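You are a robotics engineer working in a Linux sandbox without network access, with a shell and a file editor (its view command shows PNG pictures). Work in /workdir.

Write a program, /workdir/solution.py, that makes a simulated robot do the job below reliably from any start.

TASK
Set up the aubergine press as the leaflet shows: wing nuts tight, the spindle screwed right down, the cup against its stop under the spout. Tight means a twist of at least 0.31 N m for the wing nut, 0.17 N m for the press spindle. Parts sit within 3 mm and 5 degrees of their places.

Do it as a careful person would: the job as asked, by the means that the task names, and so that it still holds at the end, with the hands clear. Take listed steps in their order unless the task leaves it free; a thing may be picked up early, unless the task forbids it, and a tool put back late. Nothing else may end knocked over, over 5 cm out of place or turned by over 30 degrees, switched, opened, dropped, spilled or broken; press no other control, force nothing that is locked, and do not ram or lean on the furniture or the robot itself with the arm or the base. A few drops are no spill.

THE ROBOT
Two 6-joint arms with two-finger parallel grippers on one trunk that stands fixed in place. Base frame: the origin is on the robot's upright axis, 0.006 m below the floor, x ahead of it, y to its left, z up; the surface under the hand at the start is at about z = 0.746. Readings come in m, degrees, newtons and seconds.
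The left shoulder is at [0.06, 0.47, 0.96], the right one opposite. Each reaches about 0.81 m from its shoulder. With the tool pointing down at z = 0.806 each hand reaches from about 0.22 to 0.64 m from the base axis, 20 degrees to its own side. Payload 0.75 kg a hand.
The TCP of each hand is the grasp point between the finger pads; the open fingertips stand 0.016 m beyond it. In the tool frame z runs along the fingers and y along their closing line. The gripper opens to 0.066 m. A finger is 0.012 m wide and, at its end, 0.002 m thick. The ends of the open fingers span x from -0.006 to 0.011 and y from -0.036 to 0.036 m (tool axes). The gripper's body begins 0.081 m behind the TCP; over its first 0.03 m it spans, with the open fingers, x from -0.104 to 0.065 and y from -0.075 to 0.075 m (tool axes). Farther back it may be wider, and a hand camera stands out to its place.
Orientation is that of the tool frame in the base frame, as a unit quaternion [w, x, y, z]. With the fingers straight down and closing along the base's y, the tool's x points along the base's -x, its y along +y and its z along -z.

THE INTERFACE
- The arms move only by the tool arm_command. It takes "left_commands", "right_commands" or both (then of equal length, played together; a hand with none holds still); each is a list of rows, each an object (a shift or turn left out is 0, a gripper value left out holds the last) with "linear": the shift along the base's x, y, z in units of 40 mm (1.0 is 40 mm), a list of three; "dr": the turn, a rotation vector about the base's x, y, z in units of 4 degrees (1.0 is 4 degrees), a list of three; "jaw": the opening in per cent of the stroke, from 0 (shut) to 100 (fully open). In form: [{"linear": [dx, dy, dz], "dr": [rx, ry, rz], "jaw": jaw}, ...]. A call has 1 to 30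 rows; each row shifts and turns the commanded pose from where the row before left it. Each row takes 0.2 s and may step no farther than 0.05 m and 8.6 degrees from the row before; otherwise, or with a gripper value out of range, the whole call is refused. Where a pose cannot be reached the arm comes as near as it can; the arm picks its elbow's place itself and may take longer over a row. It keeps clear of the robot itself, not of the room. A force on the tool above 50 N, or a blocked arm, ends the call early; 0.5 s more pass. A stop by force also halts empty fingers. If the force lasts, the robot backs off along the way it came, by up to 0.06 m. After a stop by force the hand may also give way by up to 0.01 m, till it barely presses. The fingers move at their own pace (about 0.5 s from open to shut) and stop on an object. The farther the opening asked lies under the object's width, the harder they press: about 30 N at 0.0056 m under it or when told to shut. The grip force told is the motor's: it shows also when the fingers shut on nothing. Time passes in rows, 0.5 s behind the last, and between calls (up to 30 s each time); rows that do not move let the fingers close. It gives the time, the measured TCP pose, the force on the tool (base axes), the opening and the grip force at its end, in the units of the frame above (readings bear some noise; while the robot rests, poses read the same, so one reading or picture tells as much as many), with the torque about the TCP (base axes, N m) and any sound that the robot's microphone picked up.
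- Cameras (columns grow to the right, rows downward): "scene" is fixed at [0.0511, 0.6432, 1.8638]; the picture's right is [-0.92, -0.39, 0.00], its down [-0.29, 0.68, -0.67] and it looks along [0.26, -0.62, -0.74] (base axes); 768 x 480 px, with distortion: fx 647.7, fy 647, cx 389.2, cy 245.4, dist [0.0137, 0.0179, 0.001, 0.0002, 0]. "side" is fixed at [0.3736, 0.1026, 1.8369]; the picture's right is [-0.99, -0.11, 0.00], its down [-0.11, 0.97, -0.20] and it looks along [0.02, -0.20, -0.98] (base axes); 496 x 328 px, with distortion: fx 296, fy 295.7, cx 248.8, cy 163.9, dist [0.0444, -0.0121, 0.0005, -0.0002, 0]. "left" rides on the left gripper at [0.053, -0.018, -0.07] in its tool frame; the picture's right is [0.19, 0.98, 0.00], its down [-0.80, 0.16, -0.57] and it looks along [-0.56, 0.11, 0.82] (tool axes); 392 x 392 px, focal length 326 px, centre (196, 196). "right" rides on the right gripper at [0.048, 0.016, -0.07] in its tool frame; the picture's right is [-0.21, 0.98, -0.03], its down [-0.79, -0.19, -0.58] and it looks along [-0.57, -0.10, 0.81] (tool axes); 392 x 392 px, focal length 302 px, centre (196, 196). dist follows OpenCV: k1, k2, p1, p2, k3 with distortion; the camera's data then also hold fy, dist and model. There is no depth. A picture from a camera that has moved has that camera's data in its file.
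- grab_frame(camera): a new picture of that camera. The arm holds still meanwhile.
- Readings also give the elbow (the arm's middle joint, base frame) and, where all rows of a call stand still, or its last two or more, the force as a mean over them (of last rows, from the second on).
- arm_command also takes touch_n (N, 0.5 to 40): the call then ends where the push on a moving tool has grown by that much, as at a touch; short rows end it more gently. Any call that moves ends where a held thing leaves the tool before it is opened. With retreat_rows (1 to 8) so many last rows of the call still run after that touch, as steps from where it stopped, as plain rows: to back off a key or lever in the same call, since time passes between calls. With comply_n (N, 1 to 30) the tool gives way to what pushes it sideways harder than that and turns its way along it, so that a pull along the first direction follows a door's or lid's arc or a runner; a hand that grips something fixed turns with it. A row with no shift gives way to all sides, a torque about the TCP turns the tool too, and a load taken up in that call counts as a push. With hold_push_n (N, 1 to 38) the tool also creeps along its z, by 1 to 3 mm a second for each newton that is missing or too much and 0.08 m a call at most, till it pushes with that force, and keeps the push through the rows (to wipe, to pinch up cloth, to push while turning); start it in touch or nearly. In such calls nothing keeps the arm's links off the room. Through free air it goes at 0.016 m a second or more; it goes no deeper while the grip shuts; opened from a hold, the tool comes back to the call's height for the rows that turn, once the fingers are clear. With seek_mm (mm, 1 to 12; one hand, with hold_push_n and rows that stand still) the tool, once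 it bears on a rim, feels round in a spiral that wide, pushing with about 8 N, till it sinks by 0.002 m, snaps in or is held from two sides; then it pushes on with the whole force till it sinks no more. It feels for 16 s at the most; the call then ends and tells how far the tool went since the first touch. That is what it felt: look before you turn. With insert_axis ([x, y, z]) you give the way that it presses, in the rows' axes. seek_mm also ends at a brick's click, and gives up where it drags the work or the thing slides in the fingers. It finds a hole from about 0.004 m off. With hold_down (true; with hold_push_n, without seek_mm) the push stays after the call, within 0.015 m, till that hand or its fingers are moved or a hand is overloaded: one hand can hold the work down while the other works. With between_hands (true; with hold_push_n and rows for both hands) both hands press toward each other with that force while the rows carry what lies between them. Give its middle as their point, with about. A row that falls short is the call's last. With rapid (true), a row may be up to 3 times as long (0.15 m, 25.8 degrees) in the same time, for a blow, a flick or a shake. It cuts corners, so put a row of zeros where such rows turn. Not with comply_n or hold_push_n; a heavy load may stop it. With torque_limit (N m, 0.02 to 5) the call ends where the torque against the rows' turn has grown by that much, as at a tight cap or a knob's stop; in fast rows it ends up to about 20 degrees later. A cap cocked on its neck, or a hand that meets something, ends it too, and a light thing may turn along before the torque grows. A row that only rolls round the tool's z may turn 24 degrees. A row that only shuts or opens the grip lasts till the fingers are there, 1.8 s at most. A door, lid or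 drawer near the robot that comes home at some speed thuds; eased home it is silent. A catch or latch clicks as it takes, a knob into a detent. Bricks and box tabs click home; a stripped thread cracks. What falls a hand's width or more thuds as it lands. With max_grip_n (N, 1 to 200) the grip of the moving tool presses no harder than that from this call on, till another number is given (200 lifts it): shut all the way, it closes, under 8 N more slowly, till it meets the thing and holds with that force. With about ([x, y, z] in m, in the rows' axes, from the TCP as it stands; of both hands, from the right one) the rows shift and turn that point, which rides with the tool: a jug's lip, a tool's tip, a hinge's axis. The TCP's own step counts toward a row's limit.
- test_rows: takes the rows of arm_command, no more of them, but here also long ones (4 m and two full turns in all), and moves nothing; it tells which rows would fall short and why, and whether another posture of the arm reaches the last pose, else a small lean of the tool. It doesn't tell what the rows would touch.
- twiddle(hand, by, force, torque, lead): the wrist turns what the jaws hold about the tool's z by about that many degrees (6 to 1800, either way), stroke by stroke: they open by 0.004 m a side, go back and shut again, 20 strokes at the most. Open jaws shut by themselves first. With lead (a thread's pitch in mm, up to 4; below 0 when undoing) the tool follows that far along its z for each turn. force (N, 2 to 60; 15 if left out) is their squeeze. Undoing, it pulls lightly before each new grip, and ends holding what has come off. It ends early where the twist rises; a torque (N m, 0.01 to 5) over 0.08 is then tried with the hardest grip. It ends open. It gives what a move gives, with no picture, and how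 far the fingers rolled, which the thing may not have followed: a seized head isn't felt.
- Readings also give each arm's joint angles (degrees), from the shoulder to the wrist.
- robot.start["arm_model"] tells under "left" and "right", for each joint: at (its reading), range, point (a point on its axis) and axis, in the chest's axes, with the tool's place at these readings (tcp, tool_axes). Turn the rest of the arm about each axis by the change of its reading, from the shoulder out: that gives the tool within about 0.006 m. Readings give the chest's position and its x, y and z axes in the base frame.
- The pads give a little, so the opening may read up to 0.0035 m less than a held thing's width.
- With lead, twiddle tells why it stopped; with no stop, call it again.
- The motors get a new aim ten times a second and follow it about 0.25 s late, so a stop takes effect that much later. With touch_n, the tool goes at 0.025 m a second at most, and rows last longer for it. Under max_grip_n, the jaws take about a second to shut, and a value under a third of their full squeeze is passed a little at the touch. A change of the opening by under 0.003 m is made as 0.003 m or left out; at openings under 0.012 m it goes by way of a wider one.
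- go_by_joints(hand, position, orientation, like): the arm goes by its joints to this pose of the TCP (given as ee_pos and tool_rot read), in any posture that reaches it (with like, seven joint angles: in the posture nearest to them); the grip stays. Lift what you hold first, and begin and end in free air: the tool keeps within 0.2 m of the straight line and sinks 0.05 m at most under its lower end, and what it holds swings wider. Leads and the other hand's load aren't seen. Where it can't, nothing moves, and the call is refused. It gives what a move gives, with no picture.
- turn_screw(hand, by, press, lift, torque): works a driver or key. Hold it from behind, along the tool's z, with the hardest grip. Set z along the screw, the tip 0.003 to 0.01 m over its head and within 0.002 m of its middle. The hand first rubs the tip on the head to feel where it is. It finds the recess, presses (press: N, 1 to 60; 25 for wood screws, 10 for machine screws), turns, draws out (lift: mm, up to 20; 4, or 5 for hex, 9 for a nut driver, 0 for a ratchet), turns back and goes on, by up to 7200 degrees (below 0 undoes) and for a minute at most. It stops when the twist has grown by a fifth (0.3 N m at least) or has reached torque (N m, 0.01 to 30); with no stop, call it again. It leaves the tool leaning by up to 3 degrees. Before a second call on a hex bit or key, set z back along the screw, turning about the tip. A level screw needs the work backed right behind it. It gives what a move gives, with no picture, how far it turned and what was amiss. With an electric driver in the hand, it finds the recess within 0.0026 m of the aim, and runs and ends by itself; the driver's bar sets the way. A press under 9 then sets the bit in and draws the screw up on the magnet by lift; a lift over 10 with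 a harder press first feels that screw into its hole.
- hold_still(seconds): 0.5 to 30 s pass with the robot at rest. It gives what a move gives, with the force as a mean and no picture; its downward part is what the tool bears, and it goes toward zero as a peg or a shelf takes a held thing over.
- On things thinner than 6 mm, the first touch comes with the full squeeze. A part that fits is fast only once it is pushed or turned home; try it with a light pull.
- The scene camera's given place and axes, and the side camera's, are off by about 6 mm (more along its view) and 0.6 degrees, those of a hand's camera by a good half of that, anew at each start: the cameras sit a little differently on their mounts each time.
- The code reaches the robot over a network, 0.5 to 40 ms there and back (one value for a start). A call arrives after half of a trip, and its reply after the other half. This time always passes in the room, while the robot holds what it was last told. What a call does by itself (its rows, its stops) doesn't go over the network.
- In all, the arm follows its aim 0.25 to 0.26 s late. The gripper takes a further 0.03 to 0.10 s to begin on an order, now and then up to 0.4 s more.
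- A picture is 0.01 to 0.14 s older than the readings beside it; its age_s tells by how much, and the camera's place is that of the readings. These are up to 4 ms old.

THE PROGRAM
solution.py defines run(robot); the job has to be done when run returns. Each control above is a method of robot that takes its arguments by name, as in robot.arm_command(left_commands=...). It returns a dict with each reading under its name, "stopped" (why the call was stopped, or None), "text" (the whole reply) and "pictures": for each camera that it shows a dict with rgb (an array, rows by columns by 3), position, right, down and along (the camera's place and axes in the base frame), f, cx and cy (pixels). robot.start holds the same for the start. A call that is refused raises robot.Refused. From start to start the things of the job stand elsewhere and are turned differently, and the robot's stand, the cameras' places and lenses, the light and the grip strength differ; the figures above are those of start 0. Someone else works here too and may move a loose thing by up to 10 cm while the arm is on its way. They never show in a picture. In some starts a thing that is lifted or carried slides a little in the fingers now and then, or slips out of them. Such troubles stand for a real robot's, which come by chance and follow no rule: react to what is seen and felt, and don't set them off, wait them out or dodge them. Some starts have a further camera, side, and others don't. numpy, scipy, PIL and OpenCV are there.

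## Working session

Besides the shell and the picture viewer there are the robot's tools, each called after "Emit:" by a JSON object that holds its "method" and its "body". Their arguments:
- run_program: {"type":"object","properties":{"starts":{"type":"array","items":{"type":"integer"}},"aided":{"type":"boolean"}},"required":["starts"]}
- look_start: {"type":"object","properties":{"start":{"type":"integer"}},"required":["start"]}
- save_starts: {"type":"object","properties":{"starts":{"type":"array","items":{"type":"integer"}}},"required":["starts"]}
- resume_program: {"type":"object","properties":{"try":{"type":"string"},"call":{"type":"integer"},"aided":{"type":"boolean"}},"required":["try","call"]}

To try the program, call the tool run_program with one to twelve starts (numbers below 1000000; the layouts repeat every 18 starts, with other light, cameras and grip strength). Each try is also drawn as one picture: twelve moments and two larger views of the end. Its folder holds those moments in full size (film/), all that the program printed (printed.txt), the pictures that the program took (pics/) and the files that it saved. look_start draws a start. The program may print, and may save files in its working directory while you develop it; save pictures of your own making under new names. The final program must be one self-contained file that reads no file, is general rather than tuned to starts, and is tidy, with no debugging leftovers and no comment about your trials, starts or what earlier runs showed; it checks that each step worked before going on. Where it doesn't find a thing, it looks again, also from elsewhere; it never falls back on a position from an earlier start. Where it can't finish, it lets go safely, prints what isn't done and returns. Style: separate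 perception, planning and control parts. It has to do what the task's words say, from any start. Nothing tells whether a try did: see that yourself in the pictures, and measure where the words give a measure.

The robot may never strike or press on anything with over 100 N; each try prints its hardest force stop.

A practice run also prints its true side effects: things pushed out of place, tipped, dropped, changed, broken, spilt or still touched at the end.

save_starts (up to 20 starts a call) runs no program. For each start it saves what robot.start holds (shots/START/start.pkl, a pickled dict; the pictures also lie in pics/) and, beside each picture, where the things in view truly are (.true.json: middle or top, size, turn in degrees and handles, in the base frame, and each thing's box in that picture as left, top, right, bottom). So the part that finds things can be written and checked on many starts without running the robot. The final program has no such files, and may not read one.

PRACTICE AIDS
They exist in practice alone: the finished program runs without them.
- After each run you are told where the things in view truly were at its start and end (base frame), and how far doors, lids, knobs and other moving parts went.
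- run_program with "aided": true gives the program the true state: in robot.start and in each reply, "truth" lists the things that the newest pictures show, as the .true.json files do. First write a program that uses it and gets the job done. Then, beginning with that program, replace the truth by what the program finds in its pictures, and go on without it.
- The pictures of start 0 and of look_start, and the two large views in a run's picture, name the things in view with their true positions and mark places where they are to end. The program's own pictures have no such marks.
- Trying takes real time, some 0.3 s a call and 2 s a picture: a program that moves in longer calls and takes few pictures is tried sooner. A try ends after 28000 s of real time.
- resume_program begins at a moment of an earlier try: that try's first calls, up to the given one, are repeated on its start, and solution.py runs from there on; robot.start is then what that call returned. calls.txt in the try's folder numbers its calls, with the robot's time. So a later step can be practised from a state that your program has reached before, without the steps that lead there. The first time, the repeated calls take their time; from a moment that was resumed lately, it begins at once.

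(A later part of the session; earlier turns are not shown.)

```bash
cd /workdir && ls -la . src exp tmp runs && cat src/a_geom.py && cat lib.py mont.py
```

```text
.:
total 52
drwxr-xr-x  9 agent agent 4096 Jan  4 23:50 .
drwxr-xr-x 22 root  root  4096 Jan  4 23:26 ..
drwxr-xr-x  2 agent agent 4096 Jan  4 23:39 exp
-rw-r--r--  1 agent agent  295 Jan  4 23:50 lib.py
-rw-r--r--  1 agent agent  880 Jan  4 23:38 mont.py
drwxr-xr-x  2 agent agent 4096 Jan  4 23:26 pics
drwxr-xr-x  8 agent agent 4096 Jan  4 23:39 runs
drwxr-xr-x 20 agent agent 4096 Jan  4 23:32 shots
-rw-r--r--  1 agent agent 4446 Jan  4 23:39 solution.py
drwxr-xr-x  2 agent agent 4096 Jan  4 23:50 src
drwxr-xr-x  3 agent agent 4096 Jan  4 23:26 start0
drwxr-xr-x  2 agent agent 4096 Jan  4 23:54 tmp

exp:
total 16
drwxr-xr-x 2 agent agent 4096 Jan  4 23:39 .
drwxr-xr-x 9 agent agent 4096 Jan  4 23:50 ..
-rw-r--r-- 1 agent agent 3224 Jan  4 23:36 e1.py
-rw-r--r-- 1 agent agent 2289 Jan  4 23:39 e2.py

runs:
total 32
drwxr-xr-x 8 agent agent 4096 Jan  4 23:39 .
drwxr-xr-x 9 agent agent 4096 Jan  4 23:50 ..
drwxr-xr-x 3 agent agent 4096 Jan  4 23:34 002_start14
drwxr-xr-x 4 agent agent 4096 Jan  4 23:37 003_start0
drwxr-xr-x 4 agent agent 4096 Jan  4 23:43 004_start0
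drwxr-xr-x 4 agent agent 4096 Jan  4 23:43 004_start1
drwxr-xr-x 4 agent agent 4096 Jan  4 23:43 004_start2
drwxr-xr-x 4 agent agent 4096 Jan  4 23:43 004_start7

src:
total 36
drwxr-xr-x 2 agent agent  4096 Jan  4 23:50 .
drwxr-xr-x 9 agent agent  4096 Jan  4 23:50 ..
-rw-r--r-- 1 agent agent  4932 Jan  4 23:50 a_geom.py
-rw-r--r-- 1 agent agent 13060 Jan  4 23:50 c_calib.py
-rw-r--r-- 1 agent agent  2790 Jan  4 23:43 kin.py

tmp:
total 154380
drwxr-xr-x 2 agent agent     4096 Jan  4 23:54 .
drwxr-xr-x 9 agent agent     4096 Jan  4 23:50 ..
-rw-r--r-- 1 agent agent  1329716 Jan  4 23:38 a.png
-rw-r--r-- 1 agent agent    17992 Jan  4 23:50 all.py
-rw-r--r-- 1 agent agent 34830226 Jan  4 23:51 cal0.pkl
-rw-r--r-- 1 agent agent 34830226 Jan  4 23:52 cal1.pkl
-rw-r--r-- 1 agent agent 34830226 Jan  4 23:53 cal2.pkl
-rw-r--r-- 1 agent agent 34830367 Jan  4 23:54 cal7.pkl
-rw-r--r-- 1 agent agent     1575 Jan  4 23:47 fitm.py
-rw-r--r-- 1 agent agent     1914 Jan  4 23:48 fitm2.py
-rw-r--r-- 1 agent agent  1316655 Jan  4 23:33 leaf.png
-rw-r--r-- 1 agent agent  2769535 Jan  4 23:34 left.png
-rw-r--r-- 1 agent agent  2579503 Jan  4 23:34 right.png
-rw-r--r-- 1 agent agent  3535519 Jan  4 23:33 sc0.png
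-rw-r--r-- 1 agent agent  3486129 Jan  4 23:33 sc1.png
-rw-r--r-- 1 agent agent  3403768 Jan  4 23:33 sc2.png
-rw-r--r-- 1 agent agent     5888 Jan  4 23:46 sfm.py
-rw-r--r-- 1 agent agent    62056 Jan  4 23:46 sfm0.pkl
-rw-r--r-- 1 agent agent    62056 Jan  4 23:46 sfm1.pkl
-rw-r--r-- 1 agent agent    62056 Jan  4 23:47 sfm2.pkl
-rw-r--r-- 1 agent agent    62056 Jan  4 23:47 sfm7.pkl
-rw-r--r-- 1 agent agent     1830 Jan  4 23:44 sysid.py
-rw-r--r-- 1 agent agent     1118 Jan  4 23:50 t.py
-rw-r--r-- 1 agent agent     1125 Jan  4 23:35 tri.py
"""Sets up the aubergine press with two soft six-joint arms.

Parts of this file: geometry, shapes, perception, planning, control, and the job itself.
Lengths are in metres and angles in radians unless a name says otherwise.
"""
import itertools
import math

import cv2
import numpy as np
from scipy import ndimage, sparse
from scipy.optimize import least_squares
from scipy.sparse.csgraph import connected_components
from scipy.spatial import ConvexHull
from scipy.spatial.transform import Rotation

DEG = math.pi / 180
MM = 1e-3
UP = np.array([0.0, 0.0, 1.0])
SIDE = {"left": 1.0, "right": -1.0}
OTHER = {"left": "right", "right": "left"}


class Trouble(Exception):
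    """A step did not work out."""


# ======================================================================================
# Geometry and kinematics
# ======================================================================================

UPPER_ARM, FOREARM, HAND_LENGTH = 0.3059, 0.3000, 0.1997
ELBOW_CRANK = 11.2 * DEG
JOINT_LOW = np.array([-175.0, -104.0, 2.0, -175.0, -105.0, -175.0]) * DEG
JOINT_HIGH = np.array([175.0, 70.0, 178.0, 175.0, 126.0, 175.0]) * DEG


def norm(v):
    return np.linalg.norm(v, axis=-1)


def unit(v):
    v = np.asarray(v, float)
    return v / np.maximum(np.linalg.norm(v, axis=-1, keepdims=True), 1e-12)


def level(v):
    return np.asarray(v, float) * [1.0, 1.0, 0.0]


def bearing(v):
    return math.atan2(v[1], v[0])


def along(heading):
    return np.array([math.cos(heading), math.sin(heading), 0.0])


def wrap(angle, period=2 * math.pi):
    return (angle + period / 2) % period - period / 2


def rot(vector):
    return cv2.Rodrigues(np.asarray(vector, float))[0]


def rotvec(matrix):
    return Rotation.from_matrix(matrix).as_rotvec()


def rot_z(a):
    c, s = math.cos(a), math.sin(a)
    return np.array([[c, -s, 0.0], [s, c, 0.0], [0.0, 0.0, 1.0]])


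def rot_y(a):
    c, s = math.cos(a), math.sin(a)
    return np.array([[c, 0.0, s], [0.0, 1.0, 0.0], [-s, 0.0, c]])


def skew(v):
    s = np.zeros(v.shape + (3,))
    s[..., 0, 1], s[..., 0, 2], s[..., 1, 2] = -v[..., 2], v[..., 1], -v[..., 0]
    return s - np.swapaxes(s, -1, -2)


class Pose:
    """A rigid frame: origin p, axes in the columns of r."""

    def __init__(self, p=(0.0, 0.0, 0.0), r=None):
        self.p = np.array(p, float)
        self.r = np.eye(3) if r is None else r

    def __matmul__(self, other):
        if isinstance(other, Pose):
            return Pose(self.p + self.r @ other.p, self.r @ other.r)
        return np.asarray(other, float) @ self.r.T + self.p

    def inverse(self):
        return Pose(-self.r.T @ self.p, self.r.T)

    def local(self, points):
        return (points - self.p) @ self.r

    def shifted(self, by):
        return Pose(self.p + by, self.r)

    def turned(self, vector, about=None):
        r = rot(vector)
        return Pose(self.p if about is None else about + r @ (self.p - about), r @ self.r)

    def minus(self, other):
        """The shift and the turn that lead from the other frame to this one."""
        return np.concatenate([self.p - other.p, rotvec(self.r @ other.r.T)])

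    @property
    def yaw(self):
        return bearing(self.r[:, 0])

    @property
    def tilt(self):
        return math.acos(max(-1.0, min(1.0, self.r[2, 2])))


def tool_axes(heading, lean, roll=0.0):
    """Fingers leaning from straight down toward the heading; without roll they close level."""
    return rot_z(heading) @ rot_y(math.pi - lean) @ rot_z(roll)


def shoulder(hand):
    return np.array([0.06, 0.47 * SIDE[hand], 0.96])


def skeleton(hand, q):
    """Elbow, wrist and tool pose of the nominal arm."""
    m = -SIDE[hand]
    waist = rot_z(m * q[0])
    elbow = shoulder(hand) + UPPER_ARM * (waist @ rot_y(q[1] + ELBOW_CRANK))[:, 2]
    forearm = waist @ rot_y(q[1] + q[2])
    wrist = elbow + FOREARM * forearm[:, 2]
    r = forearm @ rot_z(m * q[3]) @ rot_y(q[4]) @ rot_z(m * q[5])
    return elbow, wrist, Pose(wrist + HAND_LENGTH * r[:, 2], r)


def forward(hand, q):
    return skeleton(hand, q)[2]


def inverse(hand, tool):
    """Joints of the nominal arm, elbow up; beyond its reach the arm comes out stretched."""
    m = -SIDE[hand]
    w = tool.p - HAND_LENGTH * tool.r[:, 2] - shoulder(hand)
    d = math.sqrt(w @ w)
    c = max(-1.0, min(1.0, (d * d - UPPER_ARM ** 2 - FOREARM ** 2) / (2 * UPPER_ARM * FOREARM)))
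    bend = math.acos(c)
    q1 = math.acos(w[2] / d) - math.atan2(FOREARM * math.sin(bend), UPPER_ARM + FOREARM * c) - ELBOW_CRANK
    q2 = bend + ELBOW_CRANK
    e = (rot_z(bearing(w)) @ rot_y(q1 + q2)).T @ tool.r
    return np.array([m * bearing(w), q1, q2, m * math.atan2(e[1, 2], e[0, 2]),
                     math.acos(max(-1.0, min(1.0, e[2, 2]))), m * math.atan2(e[2, 1], -e[2, 0])])


def read_pose(reply, hand):
    w, x, y, z = reply[hand + "_tool_rot"]
    return Pose(reply[hand + "_ee_pos"], Rotation.from_quat([x, y, z, w]).as_matrix())
import glob,pickle,json,time,sys,os
_src=''.join(open(f).read() for f in sorted(glob.glob('/workdir/src/[a-z]_*.py')))
open('/workdir/tmp/all.py','w').write(_src)
exec(compile(_src,'/workdir/tmp/all.py','exec'))
np.set_printoptions(precision=2,suppress=True,linewidth=220)
from mont import mont
#!/usr/bin/env python3
import sys,cv2,numpy as np,os
def mont(ims,out,cols=4,sc=1.0,labels=None):
    T=[]
    for i,im in enumerate(ims):
        im=cv2.resize(im,None,fx=sc,fy=sc,interpolation=cv2.INTER_CUBIC if sc>1 else cv2.INTER_AREA) if sc!=1 else im.copy()
        if labels: cv2.putText(im,labels[i],(3,14),0,0.45,(0,0,0),3); cv2.putText(im,labels[i],(3,14),0,0.45,(0,255,255),1)
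        T.append(im)
    h=max(t.shape[0] for t in T); w=max(t.shape[1] for t in T); cols=min(cols,len(T)); rows=(len(T)+cols-1)//cols
    M=np.zeros((rows*h,cols*w,3),np.uint8)
    for i,t in enumerate(T): M[i//cols*h:i//cols*h+t.shape[0],i%cols*w:i%cols*w+t.shape[1]]=t
    cv2.imwrite(out,M)
if __name__=='__main__':
    cols=int(sys.argv[1]); sc=float(sys.argv[2]); fs=sys.argv[3:]
    mont([cv2.imread(f) for f in fs],'/workdir/tmp/a.png',cols,sc,[os.path.basename(f)[:-4] for f in fs])
```

```bash
cd /workdir && cat src/c_calib.py && cat exp/e2.py
```

```text
# ======================================================================================
# Perception: cameras, and calibration of arms and cameras from the pictures
# ======================================================================================

def given_camera(picture):
    u, _, vt = np.linalg.svd(np.array([picture["right"], picture["down"], picture["along"]], float).T)
    return Pose(picture["position"], u @ vt)


class View:
    """One picture as an ideal pinhole camera takes it, with the arms' state at that time."""

    def __init__(self, name, picture, joints, openings):
        self.name, self.joints, self.openings = name, joints, openings
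        self.rgb = np.ascontiguousarray(picture["rgb"], np.uint8)
        self.size = np.array(self.rgb.shape[1::-1])
        self.given_f = self.f = float(picture["f"])
        self.centre = np.array([picture["cx"], picture["cy"]], float) - 0.5
        self.pose = given_camera(picture)
        self.cache = {}
        if picture.get("dist") is not None:
            ideal = np.array([[self.f, 0, self.centre[0]], [0, self.f, self.centre[1]], [0, 0, 1]])
            real = ideal.copy()
            real[1, 1] = picture.get("fy", self.f)
            maps = cv2.initUndistortRectifyMap(real, np.array(picture["dist"], float), None, ideal,
                                               tuple(map(int, self.size)), cv2.CV_32FC1)
            self.rgb = cv2.remap(self.rgb, *maps, cv2.INTER_CUBIC, borderMode=cv2.BORDER_REPLICATE)

    def project(self, points):
        c = self.pose.local(points)
        pixels = self.centre + self.f * c[..., :2] / np.maximum(c[..., 2:], 1e-3)
        return np.where(c[..., 2:] > 0.01, pixels, -1e4)

    def rays(self, pixels):
        flat = (pixels - self.centre) / self.f
        return unit(np.concatenate([flat, np.ones_like(flat[..., :1])], -1) @ self.pose.r.T)

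    def contains(self, pixels, margin=3):
        return np.all((pixels >= margin) & (pixels <= self.size - 1 - margin), axis=-1)

    def derivative(self, points):
        """Pixel motion for each metre that the points move, n x 2 x 3."""
        c = self.pose.local(points)
        z = np.maximum(c[:, 2], 0.02)
        d = np.zeros((len(c), 2, 3))
        d[:, 0, 0] = d[:, 1, 1] = 1 / z
        d[:, :, 2] = -c[:, :2] / z[:, None] ** 2
        return self.f * d @ self.pose.r.T


class Rig:
    """Where arms and cameras truly are, given their readings.

    Errors of a camera: shift, turn, focal length. A hand adds its base's shift and tilt and
    its six joint offsets.
    """

    FIXED_SPREAD = np.array([6 * MM, 6 * MM, 12 * MM] + [0.6 * DEG] * 3 + [0.004])
    HAND_SPREAD = np.array([5 * MM] * 3 + [0.3 * DEG] * 3 + [0.004] + [6 * MM, 6 * MM, 3 * MM] + [0.4 * DEG] * 2
                           + [a * DEG for a in (1.5, 0.6, 0.6, 5, 3, 3)])

    def __init__(self, start):
        self.mounts, self.errors = {}, {}
        self.table = None
        for name, picture in start["pictures"].items():
            self.add_camera(name, picture, start)

    def add_camera(self, name, picture, reply):
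        given = given_camera(picture)
        self.mounts[name] = read_pose(reply, name).inverse() @ given if name in SIDE else given
        self.errors[name] = np.zeros(len(self.spread(name)))

    def spread(self, name):
        return self.HAND_SPREAD if name in SIDE else self.FIXED_SPREAD

    def base(self, hand):
        e = self.errors[hand]
        return Pose().turned([e[10], e[11], 0.0], shoulder(hand)).shifted(e[7:10])

    def tool(self, hand, q):
        return self.base(hand) @ forward(hand, q + self.errors[hand][12:])

    def limbs(self, hand, q):
        """Shoulder, elbow and wrist, and the tool's pose."""
        elbow, wrist, tool = skeleton(hand, q + self.errors[hand][12:])
        base = self.base(hand)
        return base @ np.array([shoulder(hand), elbow, wrist]), base @ tool

    def joints(self, hand, tool):
        return inverse(hand, self.base(hand).inverse() @ tool) - self.errors[hand][12:]

    def mount(self, name):
        e = self.errors[name]
        return self.mounts[name] @ Pose(e[:3], rot(e[3:6]))

    def camera(self, name, joints):
        return self.tool(name, joints[name]) @ self.mount(name) if name in SIDE else self.mount(name)

    def view(self, name, picture, joints, openings):
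        if name in SIDE:
            joints = {**joints, name: inverse(name, given_camera(picture) @ self.mounts[name].inverse())}
        return self.place(View(name, picture, joints, openings))

    def place(self, view):
        view.pose = self.camera(view.name, view.joints)
        view.f = view.given_f * (1 + self.errors[view.name][6])
        return view

    def sensitivity(self, view):
        """How the camera's place, turn and focal length follow its errors, 7 x n."""
        errors, step = self.errors[view.name], 1e-5
        columns = np.zeros((7, len(errors)))
        for i in range(len(errors)):
            errors[i] += step
            moved = self.camera(view.name, view.joints)
            errors[i] -= step
            spin = moved.r @ view.pose.r.T
            columns[:6, i] = np.array([*(moved.p - view.pose.p), spin[2, 1], spin[0, 2], spin[1, 0]]) / step
        columns[6, 6] = 1.0
        return columns


def features(view):
    if "features" not in view.cache:
        grey = cv2.cvtColor(view.rgb, cv2.COLOR_RGB2GRAY)
        bright = max(np.percentile(grey, 90), 20)
        lit = cv2.morphologyEx((grey > 0.3 * bright).astype(np.uint8), cv2.MORPH_CLOSE, np.ones((15, 15)))
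        sift = cv2.SIFT_create(1500 if view.name in SIDE else 4000, 3, 0.004 * bright / 170, 12, 1.6, True)
        keys, codes = sift.detectAndCompute(grey, cv2.erode(lit, np.ones((11, 11))))
        if codes is None:
            codes = np.ones((0, 128), np.float32)
        view.cache["features"] = (np.array([k.pt for k in keys]).reshape(-1, 2),
                                  np.sqrt(codes / np.maximum(codes.sum(1, keepdims=True), 1)))
    return view.cache["features"]


def match_pair(a, b, slack):
    """Pairs of features of two views whose rays meet within the slack angle."""
    (pa, ca), (pb, cb) = features(a), features(b)
    none = np.zeros((0, 2), int)
    if min(len(pa), len(pb)) < 20 or a.pose.r[:, 2] @ b.pose.r[:, 2] < 0.2:
        return none
    baseline = b.pose.p - a.pose.p
    planes = unit(np.cross(baseline, a.rays(pa))).astype(np.float32)
    apart = np.abs(planes @ b.rays(pb).T.astype(np.float32))
    limit = slack * (1 + 0.1 / max(norm(baseline), 0.01))
    likeness = (ca @ cb.T) * (apart < max(limit, 0.03))
    rows, best, back = np.arange(len(pa)), likeness.argmax(1), likeness.argmax(0)
    first = likeness[rows, best]
    likeness[rows, best] = 0
    sure = (1 - first < 0.6 * (1 - likeness.max(1))) & (back[best] == rows) & (apart[rows, best] < limit)
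    rows = rows[sure & (first > 0.88)]
    if len(rows) < 10:
        return none
    if slack > 1 * DEG:
        _, agree = cv2.findEssentialMat((pa[rows] - a.centre) / a.f, (pb[best[rows]] - b.centre) / b.f,
                                        np.eye(3), cv2.USAC_FAST, 0.99, 1.2 / 330)
        if agree is None or agree.sum() < 10:
            return none
        rows = rows[agree[:, 0] > 0]
    return np.column_stack([rows, best[rows]])


class Bundle:
    """Adjusts the rig's errors, and the points that several pictures share, until all agree."""

    def __init__(self, rig, views, slack):
        self.rig, self.views = rig, views
        first = np.cumsum([0] + [len(features(v)[0]) for v in views])
        links = np.vstack([match_pair(views[i], views[j], slack) + first[[i, j]]
                           for i, j in itertools.combinations(range(len(views)), 2)])
        if len(links) < 100:
            raise Trouble("the pictures have too little in common to calibrate the arms")
        graph = sparse.coo_matrix((np.ones(len(links)), links.T), shape=(first[-1], first[-1]))
        track = connected_components(graph, directed=False)[1]
        shared = np.bincount(track)[track] >= 2
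        self.seen_in = np.repeat(np.arange(len(views)), np.diff(first))[shared]
        self.pixels = np.vstack([features(v)[0] for v in views])[shared]
        self.track = np.unique(track[shared], return_inverse=True)[1]
        self.points = self.triangulate()
        self.on_table = np.zeros(len(self.points), bool)
        self.misses = None

    def total(self, values):
        sums = np.zeros((self.track.max() + 1,) + values.shape[1:])
        np.add.at(sums, self.track, values)
        return sums

    def triangulate(self):
        rays = np.vstack([v.rays(self.pixels[self.seen_in == i]) for i, v in enumerate(self.views)])
        eyes = np.array([v.pose.p for v in self.views])[self.seen_in]
        across = np.eye(3) - rays[:, :, None] * rays[:, None]
        pull = 2e-4
        aims = np.einsum("nij,nj->ni", across, eyes) + pull * (eyes + 0.6 * rays)
        return np.linalg.solve(self.total(across + pull * np.eye(3)), self.total(aims)[..., None])[..., 0]

    def find_table(self):
        """Marks the points on the table's top; they tell which way is up."""
        p = self.points
        near = (p[:, 0] > 0.22) & (p[:, 0] < 0.9) & (abs(p[:, 1]) < 0.6) & (abs(p[:, 2] - 0.745) < 0.05)
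        near &= self.total(1.0 * (self.misses < 1.0)) >= 2
        if near.sum() < 20:
            raise Trouble("the table was not found")
        basis = np.column_stack([p[:, :2], np.ones(len(p))])
        plane = least_squares(lambda a: basis[near] @ a - p[near, 2], [0.0, 0.0, np.median(p[near, 2])],
                              loss="cauchy", f_scale=1.5 * MM).x
        self.on_table = near & (abs(basis @ plane - p[:, 2]) < 2 * MM)
        self.rig.table = float(np.median(p[self.on_table, 2]))

    def step(self, scale):
        """One robust Gauss-Newton step; misses beyond the scale (pixels) count less and less."""
        rig, names = self.rig, sorted({v.name for v in self.views})
        first = dict(zip(names, np.cumsum([0] + [len(rig.errors[n]) for n in names])))
        count = sum(len(rig.errors[n]) for n in names) + 1
        miss = np.zeros((len(self.track), 2))
        by_point, by_error = np.zeros(miss.shape + (3,)), np.zeros(miss.shape + (count,))
        for i, view in enumerate(self.views):
            mine = self.seen_in == i
            points = self.points[self.track[mine]]
            pixels, d = view.project(points), view.derivative(points)
            by_camera = np.concatenate([-d, d @ skew(points - view.pose.p), (pixels - view.centre)[..., None]], 2)
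            columns = rig.sensitivity(view)
            by_error[mine, :, first[view.name]:first[view.name] + columns.shape[1]] = by_camera @ columns
            miss[mine], by_point[mine] = pixels - self.pixels[mine], d
        self.misses = norm(miss)
        weight = ((self.misses < 300) / np.hypot(scale, self.misses))[:, None]
        miss, by_point, by_error = miss * weight, by_point * weight[..., None], by_error * weight[..., None]
        flat = by_error.reshape(-1, count)
        stiffness = np.concatenate([rig.spread(n) ** -2.0 for n in names] + [[1.0]])
        h_errors = flat.T @ flat + np.diag(stiffness)
        g_errors = flat.T @ miss.ravel() + stiffness * np.concatenate([rig.errors[n] for n in names] + [[0.0]])
        transposed = by_point.transpose(0, 2, 1)
        h_points = self.total(transposed @ by_point) + np.eye(3)
        h_mixed = self.total(transposed @ by_error)
        g_points = self.total((transposed @ miss[..., None])[..., 0])
        if self.on_table.any():
            height = self.points[:, 2] - rig.table
            pull = self.on_table / ((1.5 * MM) ** 2 + height ** 2)
            h_points[:, 2, 2] += pull
            h_mixed[:, 2, -1] -= pull
            h_errors[-1, -1] += pull.sum()
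            g_points[:, 2] += pull * height
            g_errors[-1] -= pull @ height
        loose = np.linalg.inv(h_points)
        carried = (loose @ h_mixed).reshape(-1, count)
        change = -np.linalg.solve(h_errors - h_mixed.reshape(-1, count).T @ carried,
                                  g_errors - carried.T @ g_points.ravel())
        self.points -= np.clip((loose @ (g_points + h_mixed @ change)[..., None])[..., 0], -0.15, 0.15)
        for name in names:
            rig.errors[name] += change[first[name]:first[name] + len(rig.errors[name])]
        if self.on_table.any():
            rig.table += change[-1]
        for view in self.views:
            rig.place(view)


def calibrate(rig, views):
    """Calibrates the rig; gives the number of features that agree for each camera."""
    for slack, scales in ((9 * DEG, np.geomspace(25, 0.7, 18)), (0.5 * DEG, np.geomspace(2, 0.5, 4))):
        bundle = Bundle(rig, views, slack)
        for scale in scales:
            bundle.step(scale)
        bundle.find_table()
        for _ in range(4):
            bundle.step(0.5)
    agreeing = np.array([v.name for v in views])[bundle.seen_in[bundle.misses < 1.0]]
    return {name: int((agreeing == name).sum()) for name in rig.errors}
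import pickle,time
np.set_printoptions(precision=4,suppress=True,linewidth=200)
def run(robot):
    log=[]
    D=math.radians
    cmd={h:[np.array(robot.start[h+'_ee_pos']),quat_matrix([0,0,1,0])] for h in SIDE}
    def call(n,**k):
        t=time.time(); r=getattr(robot,n)(**k); log.append((n,k,r,{h:[c.copy() for c in cmd[h]] for h in cmd})); 
        if r['stopped']: print(r['text'])
        return r
    def goq(h,q):
        q0=ik(h,*cmd[h]); n=int(np.abs(q-q0).max()/D(3.0))+1
        while True:
            ps=[fk(h,q0+(q-q0)*(i+1)/n) for i in range(n)]
            pr=[cmd[h]]+ps[:-1]
            rows=[{'linear':((b[0]-a[0])/0.04).tolist(),'dr':(np.degrees(rotvec(b[1]@a[1].T))/4).tolist()} for a,b in zip(pr,ps)]
            if max(np.linalg.norm(r['linear']) for r in rows)<1.1 and max(np.linalg.norm(r['dr']) for r in rows)<2: break
            n+=2
        rows+=[{}]*3; ps+=[ps[-1]]*3
        for i in range(0,len(rows),30):
            cmd[h]=list(ps[min(i+29,len(ps)-1)])
            call('arm_command',**{h+'_commands':[dict({'linear':[0,0,0]},**r) for r in rows[i:i+30]]})
    rng=np.random.default_rng(1)
    def park(h): return ik(h,shoulder(h)+[0.22,0.15*SIDE[h],0.12],tool_axes(D(35)*SIDE[h],0))
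    try:
        print(call('test_rows',right_commands=[{'linear':[20,0,0]}])['text'])
        for h in SIDE: goq(h,park(h))
        call('grab_frame',camera='scene'); call('grab_frame',camera='side')
        for h in SIDE:
            n=0
            while n<36:
                az=-SIDE[h]*D(rng.uniform(0,60)); r=rng.uniform(0.28,0.68); z=rng.uniform(1.03,1.15)
                p=shoulder(h)+[r*math.cos(az),r*math.sin(az),0]; p[2]=z
                if p[0]>0.62: continue
                lean=D(rng.uniform(-20,20) if n<24 else rng.uniform(20,60))
                q=ik(h,p,tool_axes(az+D(rng.uniform(-45,45)),lean,D(rng.uniform(-20,20))))
                if q is None or q[2]<D(30) or (q>JOINT_HIGH-0.08).any() or q[4]<D(15): continue
                q0=ik(h,*cmd[h])
                if min(fk(h,q0+(q-q0)*t)[0][2] for t in np.linspace(0.1,1,10))<1.02 or np.abs(q-q0).max()>D(60 if n else 120): continue
                goq(h,q); call('grab_frame',camera=h); n+=1
            goq(h,park(h))
    finally:
        pickle.dump((robot.start,log),open('log.pkl','wb'))
```

View /workdir/start0/pics/000_scene.png

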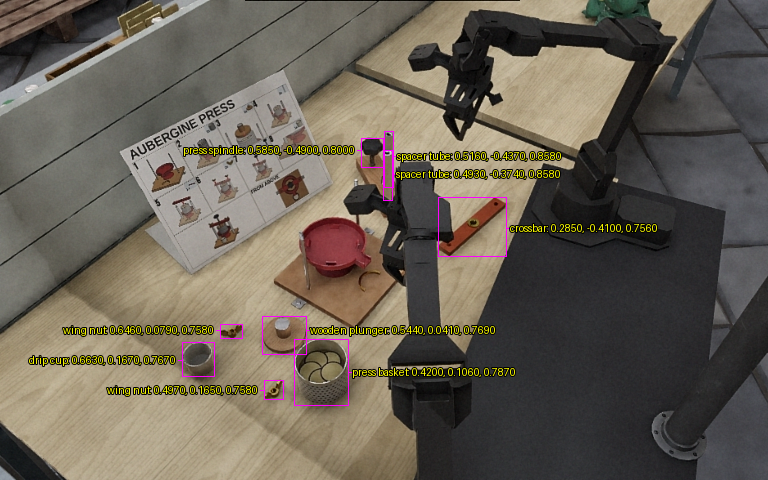

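```bash
cd /workdir && ls runs/003_start0 runs/003_start0/pics runs/004_start0 && cat shots/0/pics/000_scene.true.json | head -c 5000; cat runs/003_start0/printed.txt | tail -30
```

```text
runs/003_start0:
calls.txt
film
film.png
log.pkl
pics
printed.txt
solution.py

runs/003_start0/pics:
000_left.json
000_left.png
000_right.json
000_right.png
000_scene.json
000_scene.png
000_side.json
000_side.png
005_left.json
005_left.png
008_right.json
008_right.png
013_right.json
013_right.png
098_left.json
098_left.png
099_scene.json
099_scene.png
101_left.json
101_left.png
104_left.json
104_left.png
106_right.json
106_right.png
108_right.json
108_right.png
110_right.json
110_right.png
111_left.json
111_left.png
115_left.json
115_left.png
117_left.json
117_left.png
120_left.json
120_left.png
123_left.json
123_left.png

runs/004_start0:
calls.txt
film
film.png
log.pkl
pics
printed.txt
solution.py
{"time_s": 0.0, "things": [{"name": "press basket", "centre": [0.42, 0.106, 0.787], "size": [0.097, 0.097, 0.081], "yaw": -104.0, "tilt": 0, "foot_top_z": [0.746, 0.827], "box": [294, 339, 348, 405]}, {"name": "wooden plunger", "centre": [0.544, 0.041, 0.769], "size": [0.088, 0.088, 0.046], "yaw": -104.0, "tilt": 0, "foot_top_z": [0.746, 0.792], "box": [262, 316, 306, 354]}, {"name": "spacer tube", "centre": [0.493, -0.374, 0.858], "size": [0.02, 0.02, 0.158], "yaw": -11.0, "tilt": 0, "foot_top_z": [0.779, 0.937], "box": [383, 150, 392, 200]}, {"name": "spacer tube", "centre": [0.516, -0.437, 0.858], "size": [0.02, 0.02, 0.158], "yaw": 5.0, "tilt": 0, "foot_top_z": [0.779, 0.937], "box": [384, 131, 393, 187]}, {"name": "crossbar", "centre": [0.285, -0.41, 0.756], "size": [0.219, 0.034, 0.018], "yaw": -109.0, "tilt": 0, "foot_top_z": [0.746, 0.765], "box": [438, 197, 506, 256]}, {"name": "drip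 cup", "centre": [0.663, 0.167, 0.767], "size": [0.057, 0.055, 0.041], "yaw": -133.0, "tilt": 0, "foot_top_z": [0.746, 0.787], "box": [182, 342, 214, 376]}, {"name": "wing nut", "centre": [0.497, 0.165, 0.758], "size": [0.046, 0.018, 0.023], "yaw": -104.0, "tilt": 0, "foot_top_z": [0.746, 0.769], "box": [264, 380, 283, 399]}, {"name": "wing nut", "centre": [0.646, 0.079, 0.758], "size": [0.046, 0.018, 0.023], "yaw": -132.0, "tilt": 0, "foot_top_z": [0.746, 0.769], "box": [220, 324, 242, 338]}, {"name": "press spindle", "centre": [0.585, -0.49, 0.8], "size": [0.057, 0.049, 0.096], "yaw": -133.0, "tilt": 0, "foot_top_z": [0.751, 0.848], "box": [361, 138, 383, 167]}]}[0, 0, 1]1 right t 51.2 cmd [ 0.55  -0.05   1.064] err [-0.2 -2.4 -9.9] dq [-0.4 -0.2  1.8  0.8 -1.  -0.9] F [-13.3, -12.1, -6.5] [0.26, -0.29, 0.0] None
[0, 0, 1]1 right t 52.0 cmd [ 0.55  -0.05   1.066] err [-0.1 -2.5 -9.9] dq [-0.4 -0.2  2.   0.8 -1.  -0.9] F [-13.3, -11.5, -7.0] [0.24, -0.28, -0.01] None
[0, 0, 1]-1 right t 52.7 cmd [ 0.55  -0.05   1.064] err [-0.3 -2.3 -7.9] dq [-0.4 -0.2  1.4  0.8 -0.6 -0.9] F [-5.6, -6.0, -1.3] [0.01, 0.14, 0.02] None
[0, 0, 1]-1 right t 53.4 cmd [ 0.55  -0.05   1.062] err [ 0.3 -2.  -5.7] dq [-0.4 -0.2  1.1  0.8 -0.5 -0.9] F [6.0, 4.9, 6.7] [-0.25, 0.36, 0.01] None
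[0, 0, 1]-1 right t 54.2 cmd [ 0.55 -0.05  1.06] err [-0.1 -2.2 -8.6] dq [-0.4 -0.   1.5  0.8 -0.6 -0.9] F [6.2, 5.5, 5.8] [-0.3, 0.31, 0.01] None
[0, 0, 1]-1 right t 54.9 cmd [ 0.55  -0.05   1.058] err [ 0.1 -1.9 -7. ] dq [-0.4 -0.   1.1  0.8 -0.5 -0.9] F [5.1, 4.7, 4.8] [-0.23, 0.35, 0.03] None
[0, 0, 1]-1 right t 55.6 cmd [ 0.55  -0.05   1.056] err [ 0.1 -2.2 -8.9] dq [-0.4 -0.   1.4  0.8 -0.7 -1. ] F [7.1, 5.5, 5.5] [-0.24, 0.37, 0.03] None
[0, 0, 1]-1 right t 56.4 cmd [ 0.55  -0.05   1.054] err [-0.3 -2.2 -9. ] dq [-0.4  0.   1.4  0.9 -0.6 -1. ] F [8.2, 5.7, 5.2] [-0.23, 0.32, 0.04] None
[0, 0, 1]-1 right t 57.1 cmd [ 0.55  -0.05   1.052] err [-0.3 -2.2 -9.2] dq [-0.4  0.   1.4  1.  -0.6 -1. ] F [7.3, 5.3, 5.4] [-0.2, 0.35, 0.05] None
[0, 0, 1]-1 right t 57.9 cmd [ 0.55 -0.05  1.05] err [ 0.  -2.  -7.2] dq [-0.4  0.   1.   1.  -0.5 -1. ] F [5.8, 5.2, 6.0] [-0.24, 0.4, 0.03] None
[0, 0, 1]-1 right t 58.6 cmd [ 0.55  -0.05   1.048] err [ 0.1 -1.8 -6. ] dq [-0.4  0.   0.8  1.  -0.4 -1. ] F [6.8, 4.8, 6.4] [-0.25, 0.4, 0.03] None
[0, 0, 1]-1 right t 59.4 cmd [ 0.55  -0.05   1.046] err [-0.1 -1.9 -8.2] dq [-0.4  0.   1.2  1.  -0.6 -1. ] F [7.1, 4.8, 5.5] [-0.17, 0.36, 0.04] None
[0, 0, 1]-1 right t 60.1 cmd [ 0.55  -0.05   1.044] err [ 0.2 -1.6 -5.9] dq [-0.4  0.   0.9  1.  -0.5 -1. ] F [5.1, 4.5, 5.6] [-0.23, 0.34, 0.01] None
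[0, 0, 1]-1 right t 60.8 cmd [ 0.55  -0.05   1.042] err [ 0.6 -1.4 -4.8] dq [-0.4  0.   0.7  1.  -0.4 -1. ] F [4.6, 3.4, 6.1] [-0.24, 0.37, 0.01] None
[0, 0, 1]1 right t 61.6 cmd [ 0.55  -0.05   1.044] err [ 0.5 -1.5 -7.3] dq [-0.4  0.   1.2  1.  -0.8 -1. ] F [3.5, 1.3, 3.1] [0.09, 0.04, 0.03] None
[0, 0, 1]1 right t 62.3 cmd [ 0.55  -0.05   1.046] err [ 0.  -2.1 -9.7] dq [-0.4  0.   1.5  1.  -0.9 -1. ] F [-11.8, -11.1, -5.3] [0.26, -0.26, 0.0] None
[0, 0, 1]1 right t 63.0 cmd [ 0.55  -0.05   1.048] err [ -0.4  -2.5 -11.7] dq [-0.4  0.   1.7  1.  -1.  -1. ] F [-12.3, -11.8, -5.9] [0.25, -0.26, 0.06] None
[0, 0, 1]1 right t 63.8 cmd [ 0.55 -0.05  1.05] err [-0.1 -2.3 -9.9] dq [-0.4  0.   1.5  0.9 -0.9 -0.9] F [-13.3, -12.8, -6.2] [0.3, -0.26, 0.04] None
 left t 66.5 cmd [0.35 0.2  1.1 ] err [ 2.9 -0.8 -0.5] dq [-0.9  1.6 -2.   0.6  3.2 -0.4] F [12.1, -5.9, 4.6] [0.2, 0.22, -0.18] None
 right t 68.9 cmd [ 0.42 -0.12  1.03] err [ 1.1 -3.8 -5.6] dq [-0.4 -0.4  1.7  0.  -1.  -0.3] F [-12.1, -11.7, -7.5] [0.14, -0.3, 0.04] None
 right t 72.5 cmd [ 0.42 -0.12  1.03] err [-0.8 -1.7 -2.8] dq [ 0.2  0.2  0.3 -0.8  0.3 -0.1] F [-14.9, -14.5, -7.3] [0.27, -0.11, 0.06] None
0.033 0.0 73.5
0.017 0.0 74.6
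0.0 23.8 75.6
 right t 78.6 cmd [ 0.3  -0.4   1.05] err [ 3.4  2.5 -0.5] dq [ 0.2  1.  -0.7  0.2  0.1  0.4] F [10.5, 3.1, 1.9] [0.06, -0.36, 0.0] None
 left t 80.9 cmd [0.47 0.   0.98] err [-2.7  4.7  2.5] dq [-0.7 -0.9  0.9  2.   0.8 -1.3] F [-17.3, 19.7, -7.5] [-0.18, -0.1, -0.05] None
 left t 82.3 cmd [ 0.52 -0.05  0.97] err [-4.6  2.7 -0.1] dq [-0.4 -0.1 -0.4  1.8  2.5 -1.3] F [-18.3, 18.6, -2.8] [0.23, 0.15, -0.08] None
 left t 84.8 cmd [0.42 0.1  0.92] err [ -2.4   1.  -12.6] dq [-0.4  1.2  0.4  1.3 -0.  -1.1] F [15.9, -17.1, -2.1] [-0.25, -0.18, -0.01] None
 left t 87.0 cmd [0.63 0.09 0.92] err [-6.8  1.   0.3] dq [-0.1 -1.3  2.   1.7  0.3 -1.2] F [-23.6, 14.9, -0.2] [0.24, 0.23, -0.05] None
 left t 88.1 cmd [0.63 0.09 0.85] err [-3.6 -1.3  8.4] dq [-0.2 -1.4  1.   2.2  0.1 -2. ] F [5.2, -3.9, 5.3] [0.13, 0.31, -0.02] None
```

View /workdir/tmp/leaf.png

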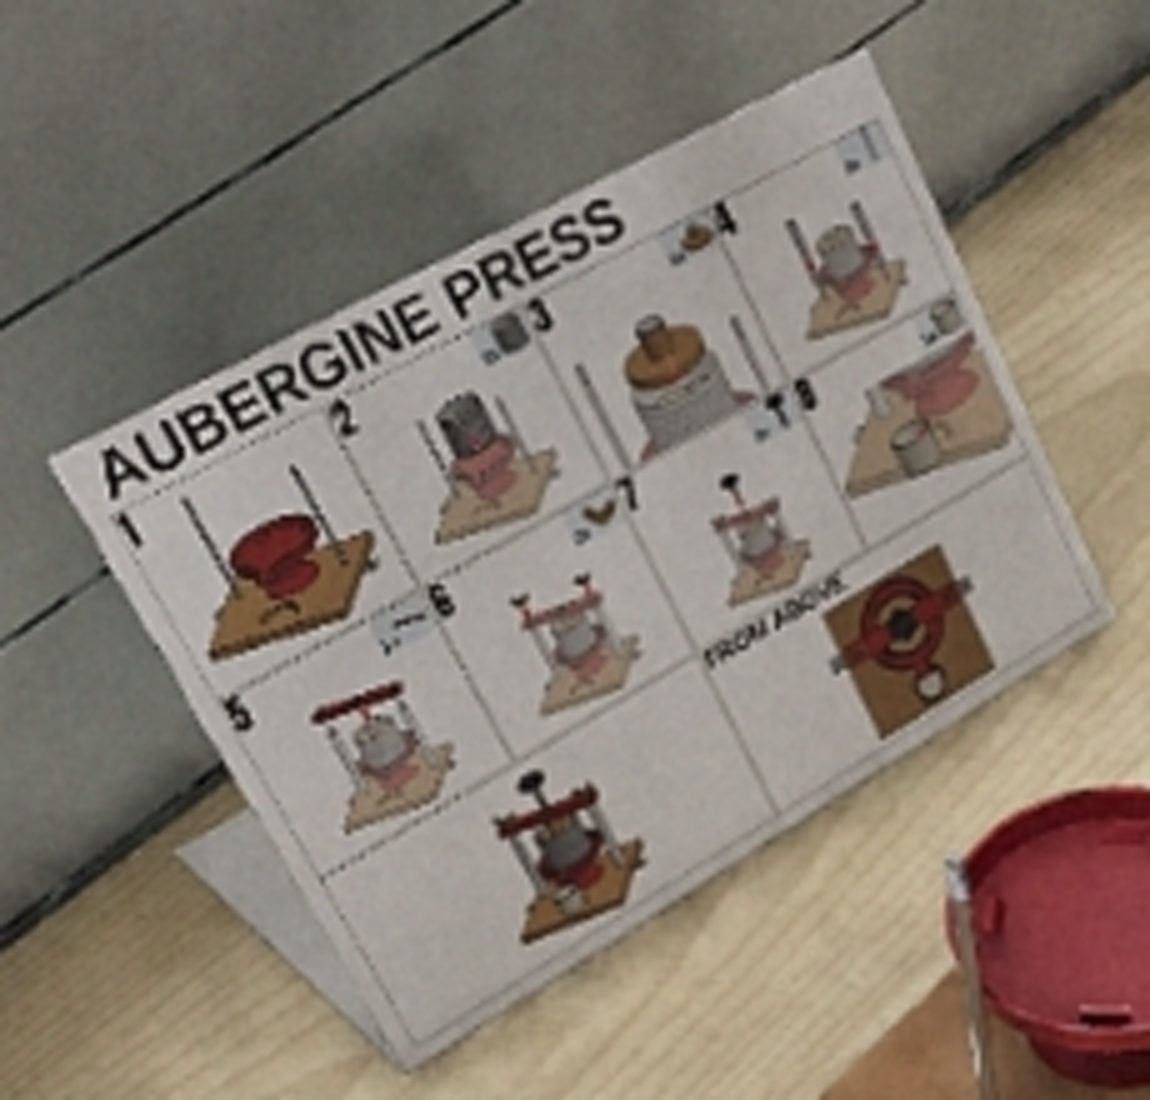

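```bash
cd /workdir && python3 mont.py 4 1.2 runs/003_start0/pics/{101_left,104_left,106_right,108_right,110_right,111_left,115_left,117_left,120_left,123_left,013_right,008_right}.png
```

```text
(no output)
```

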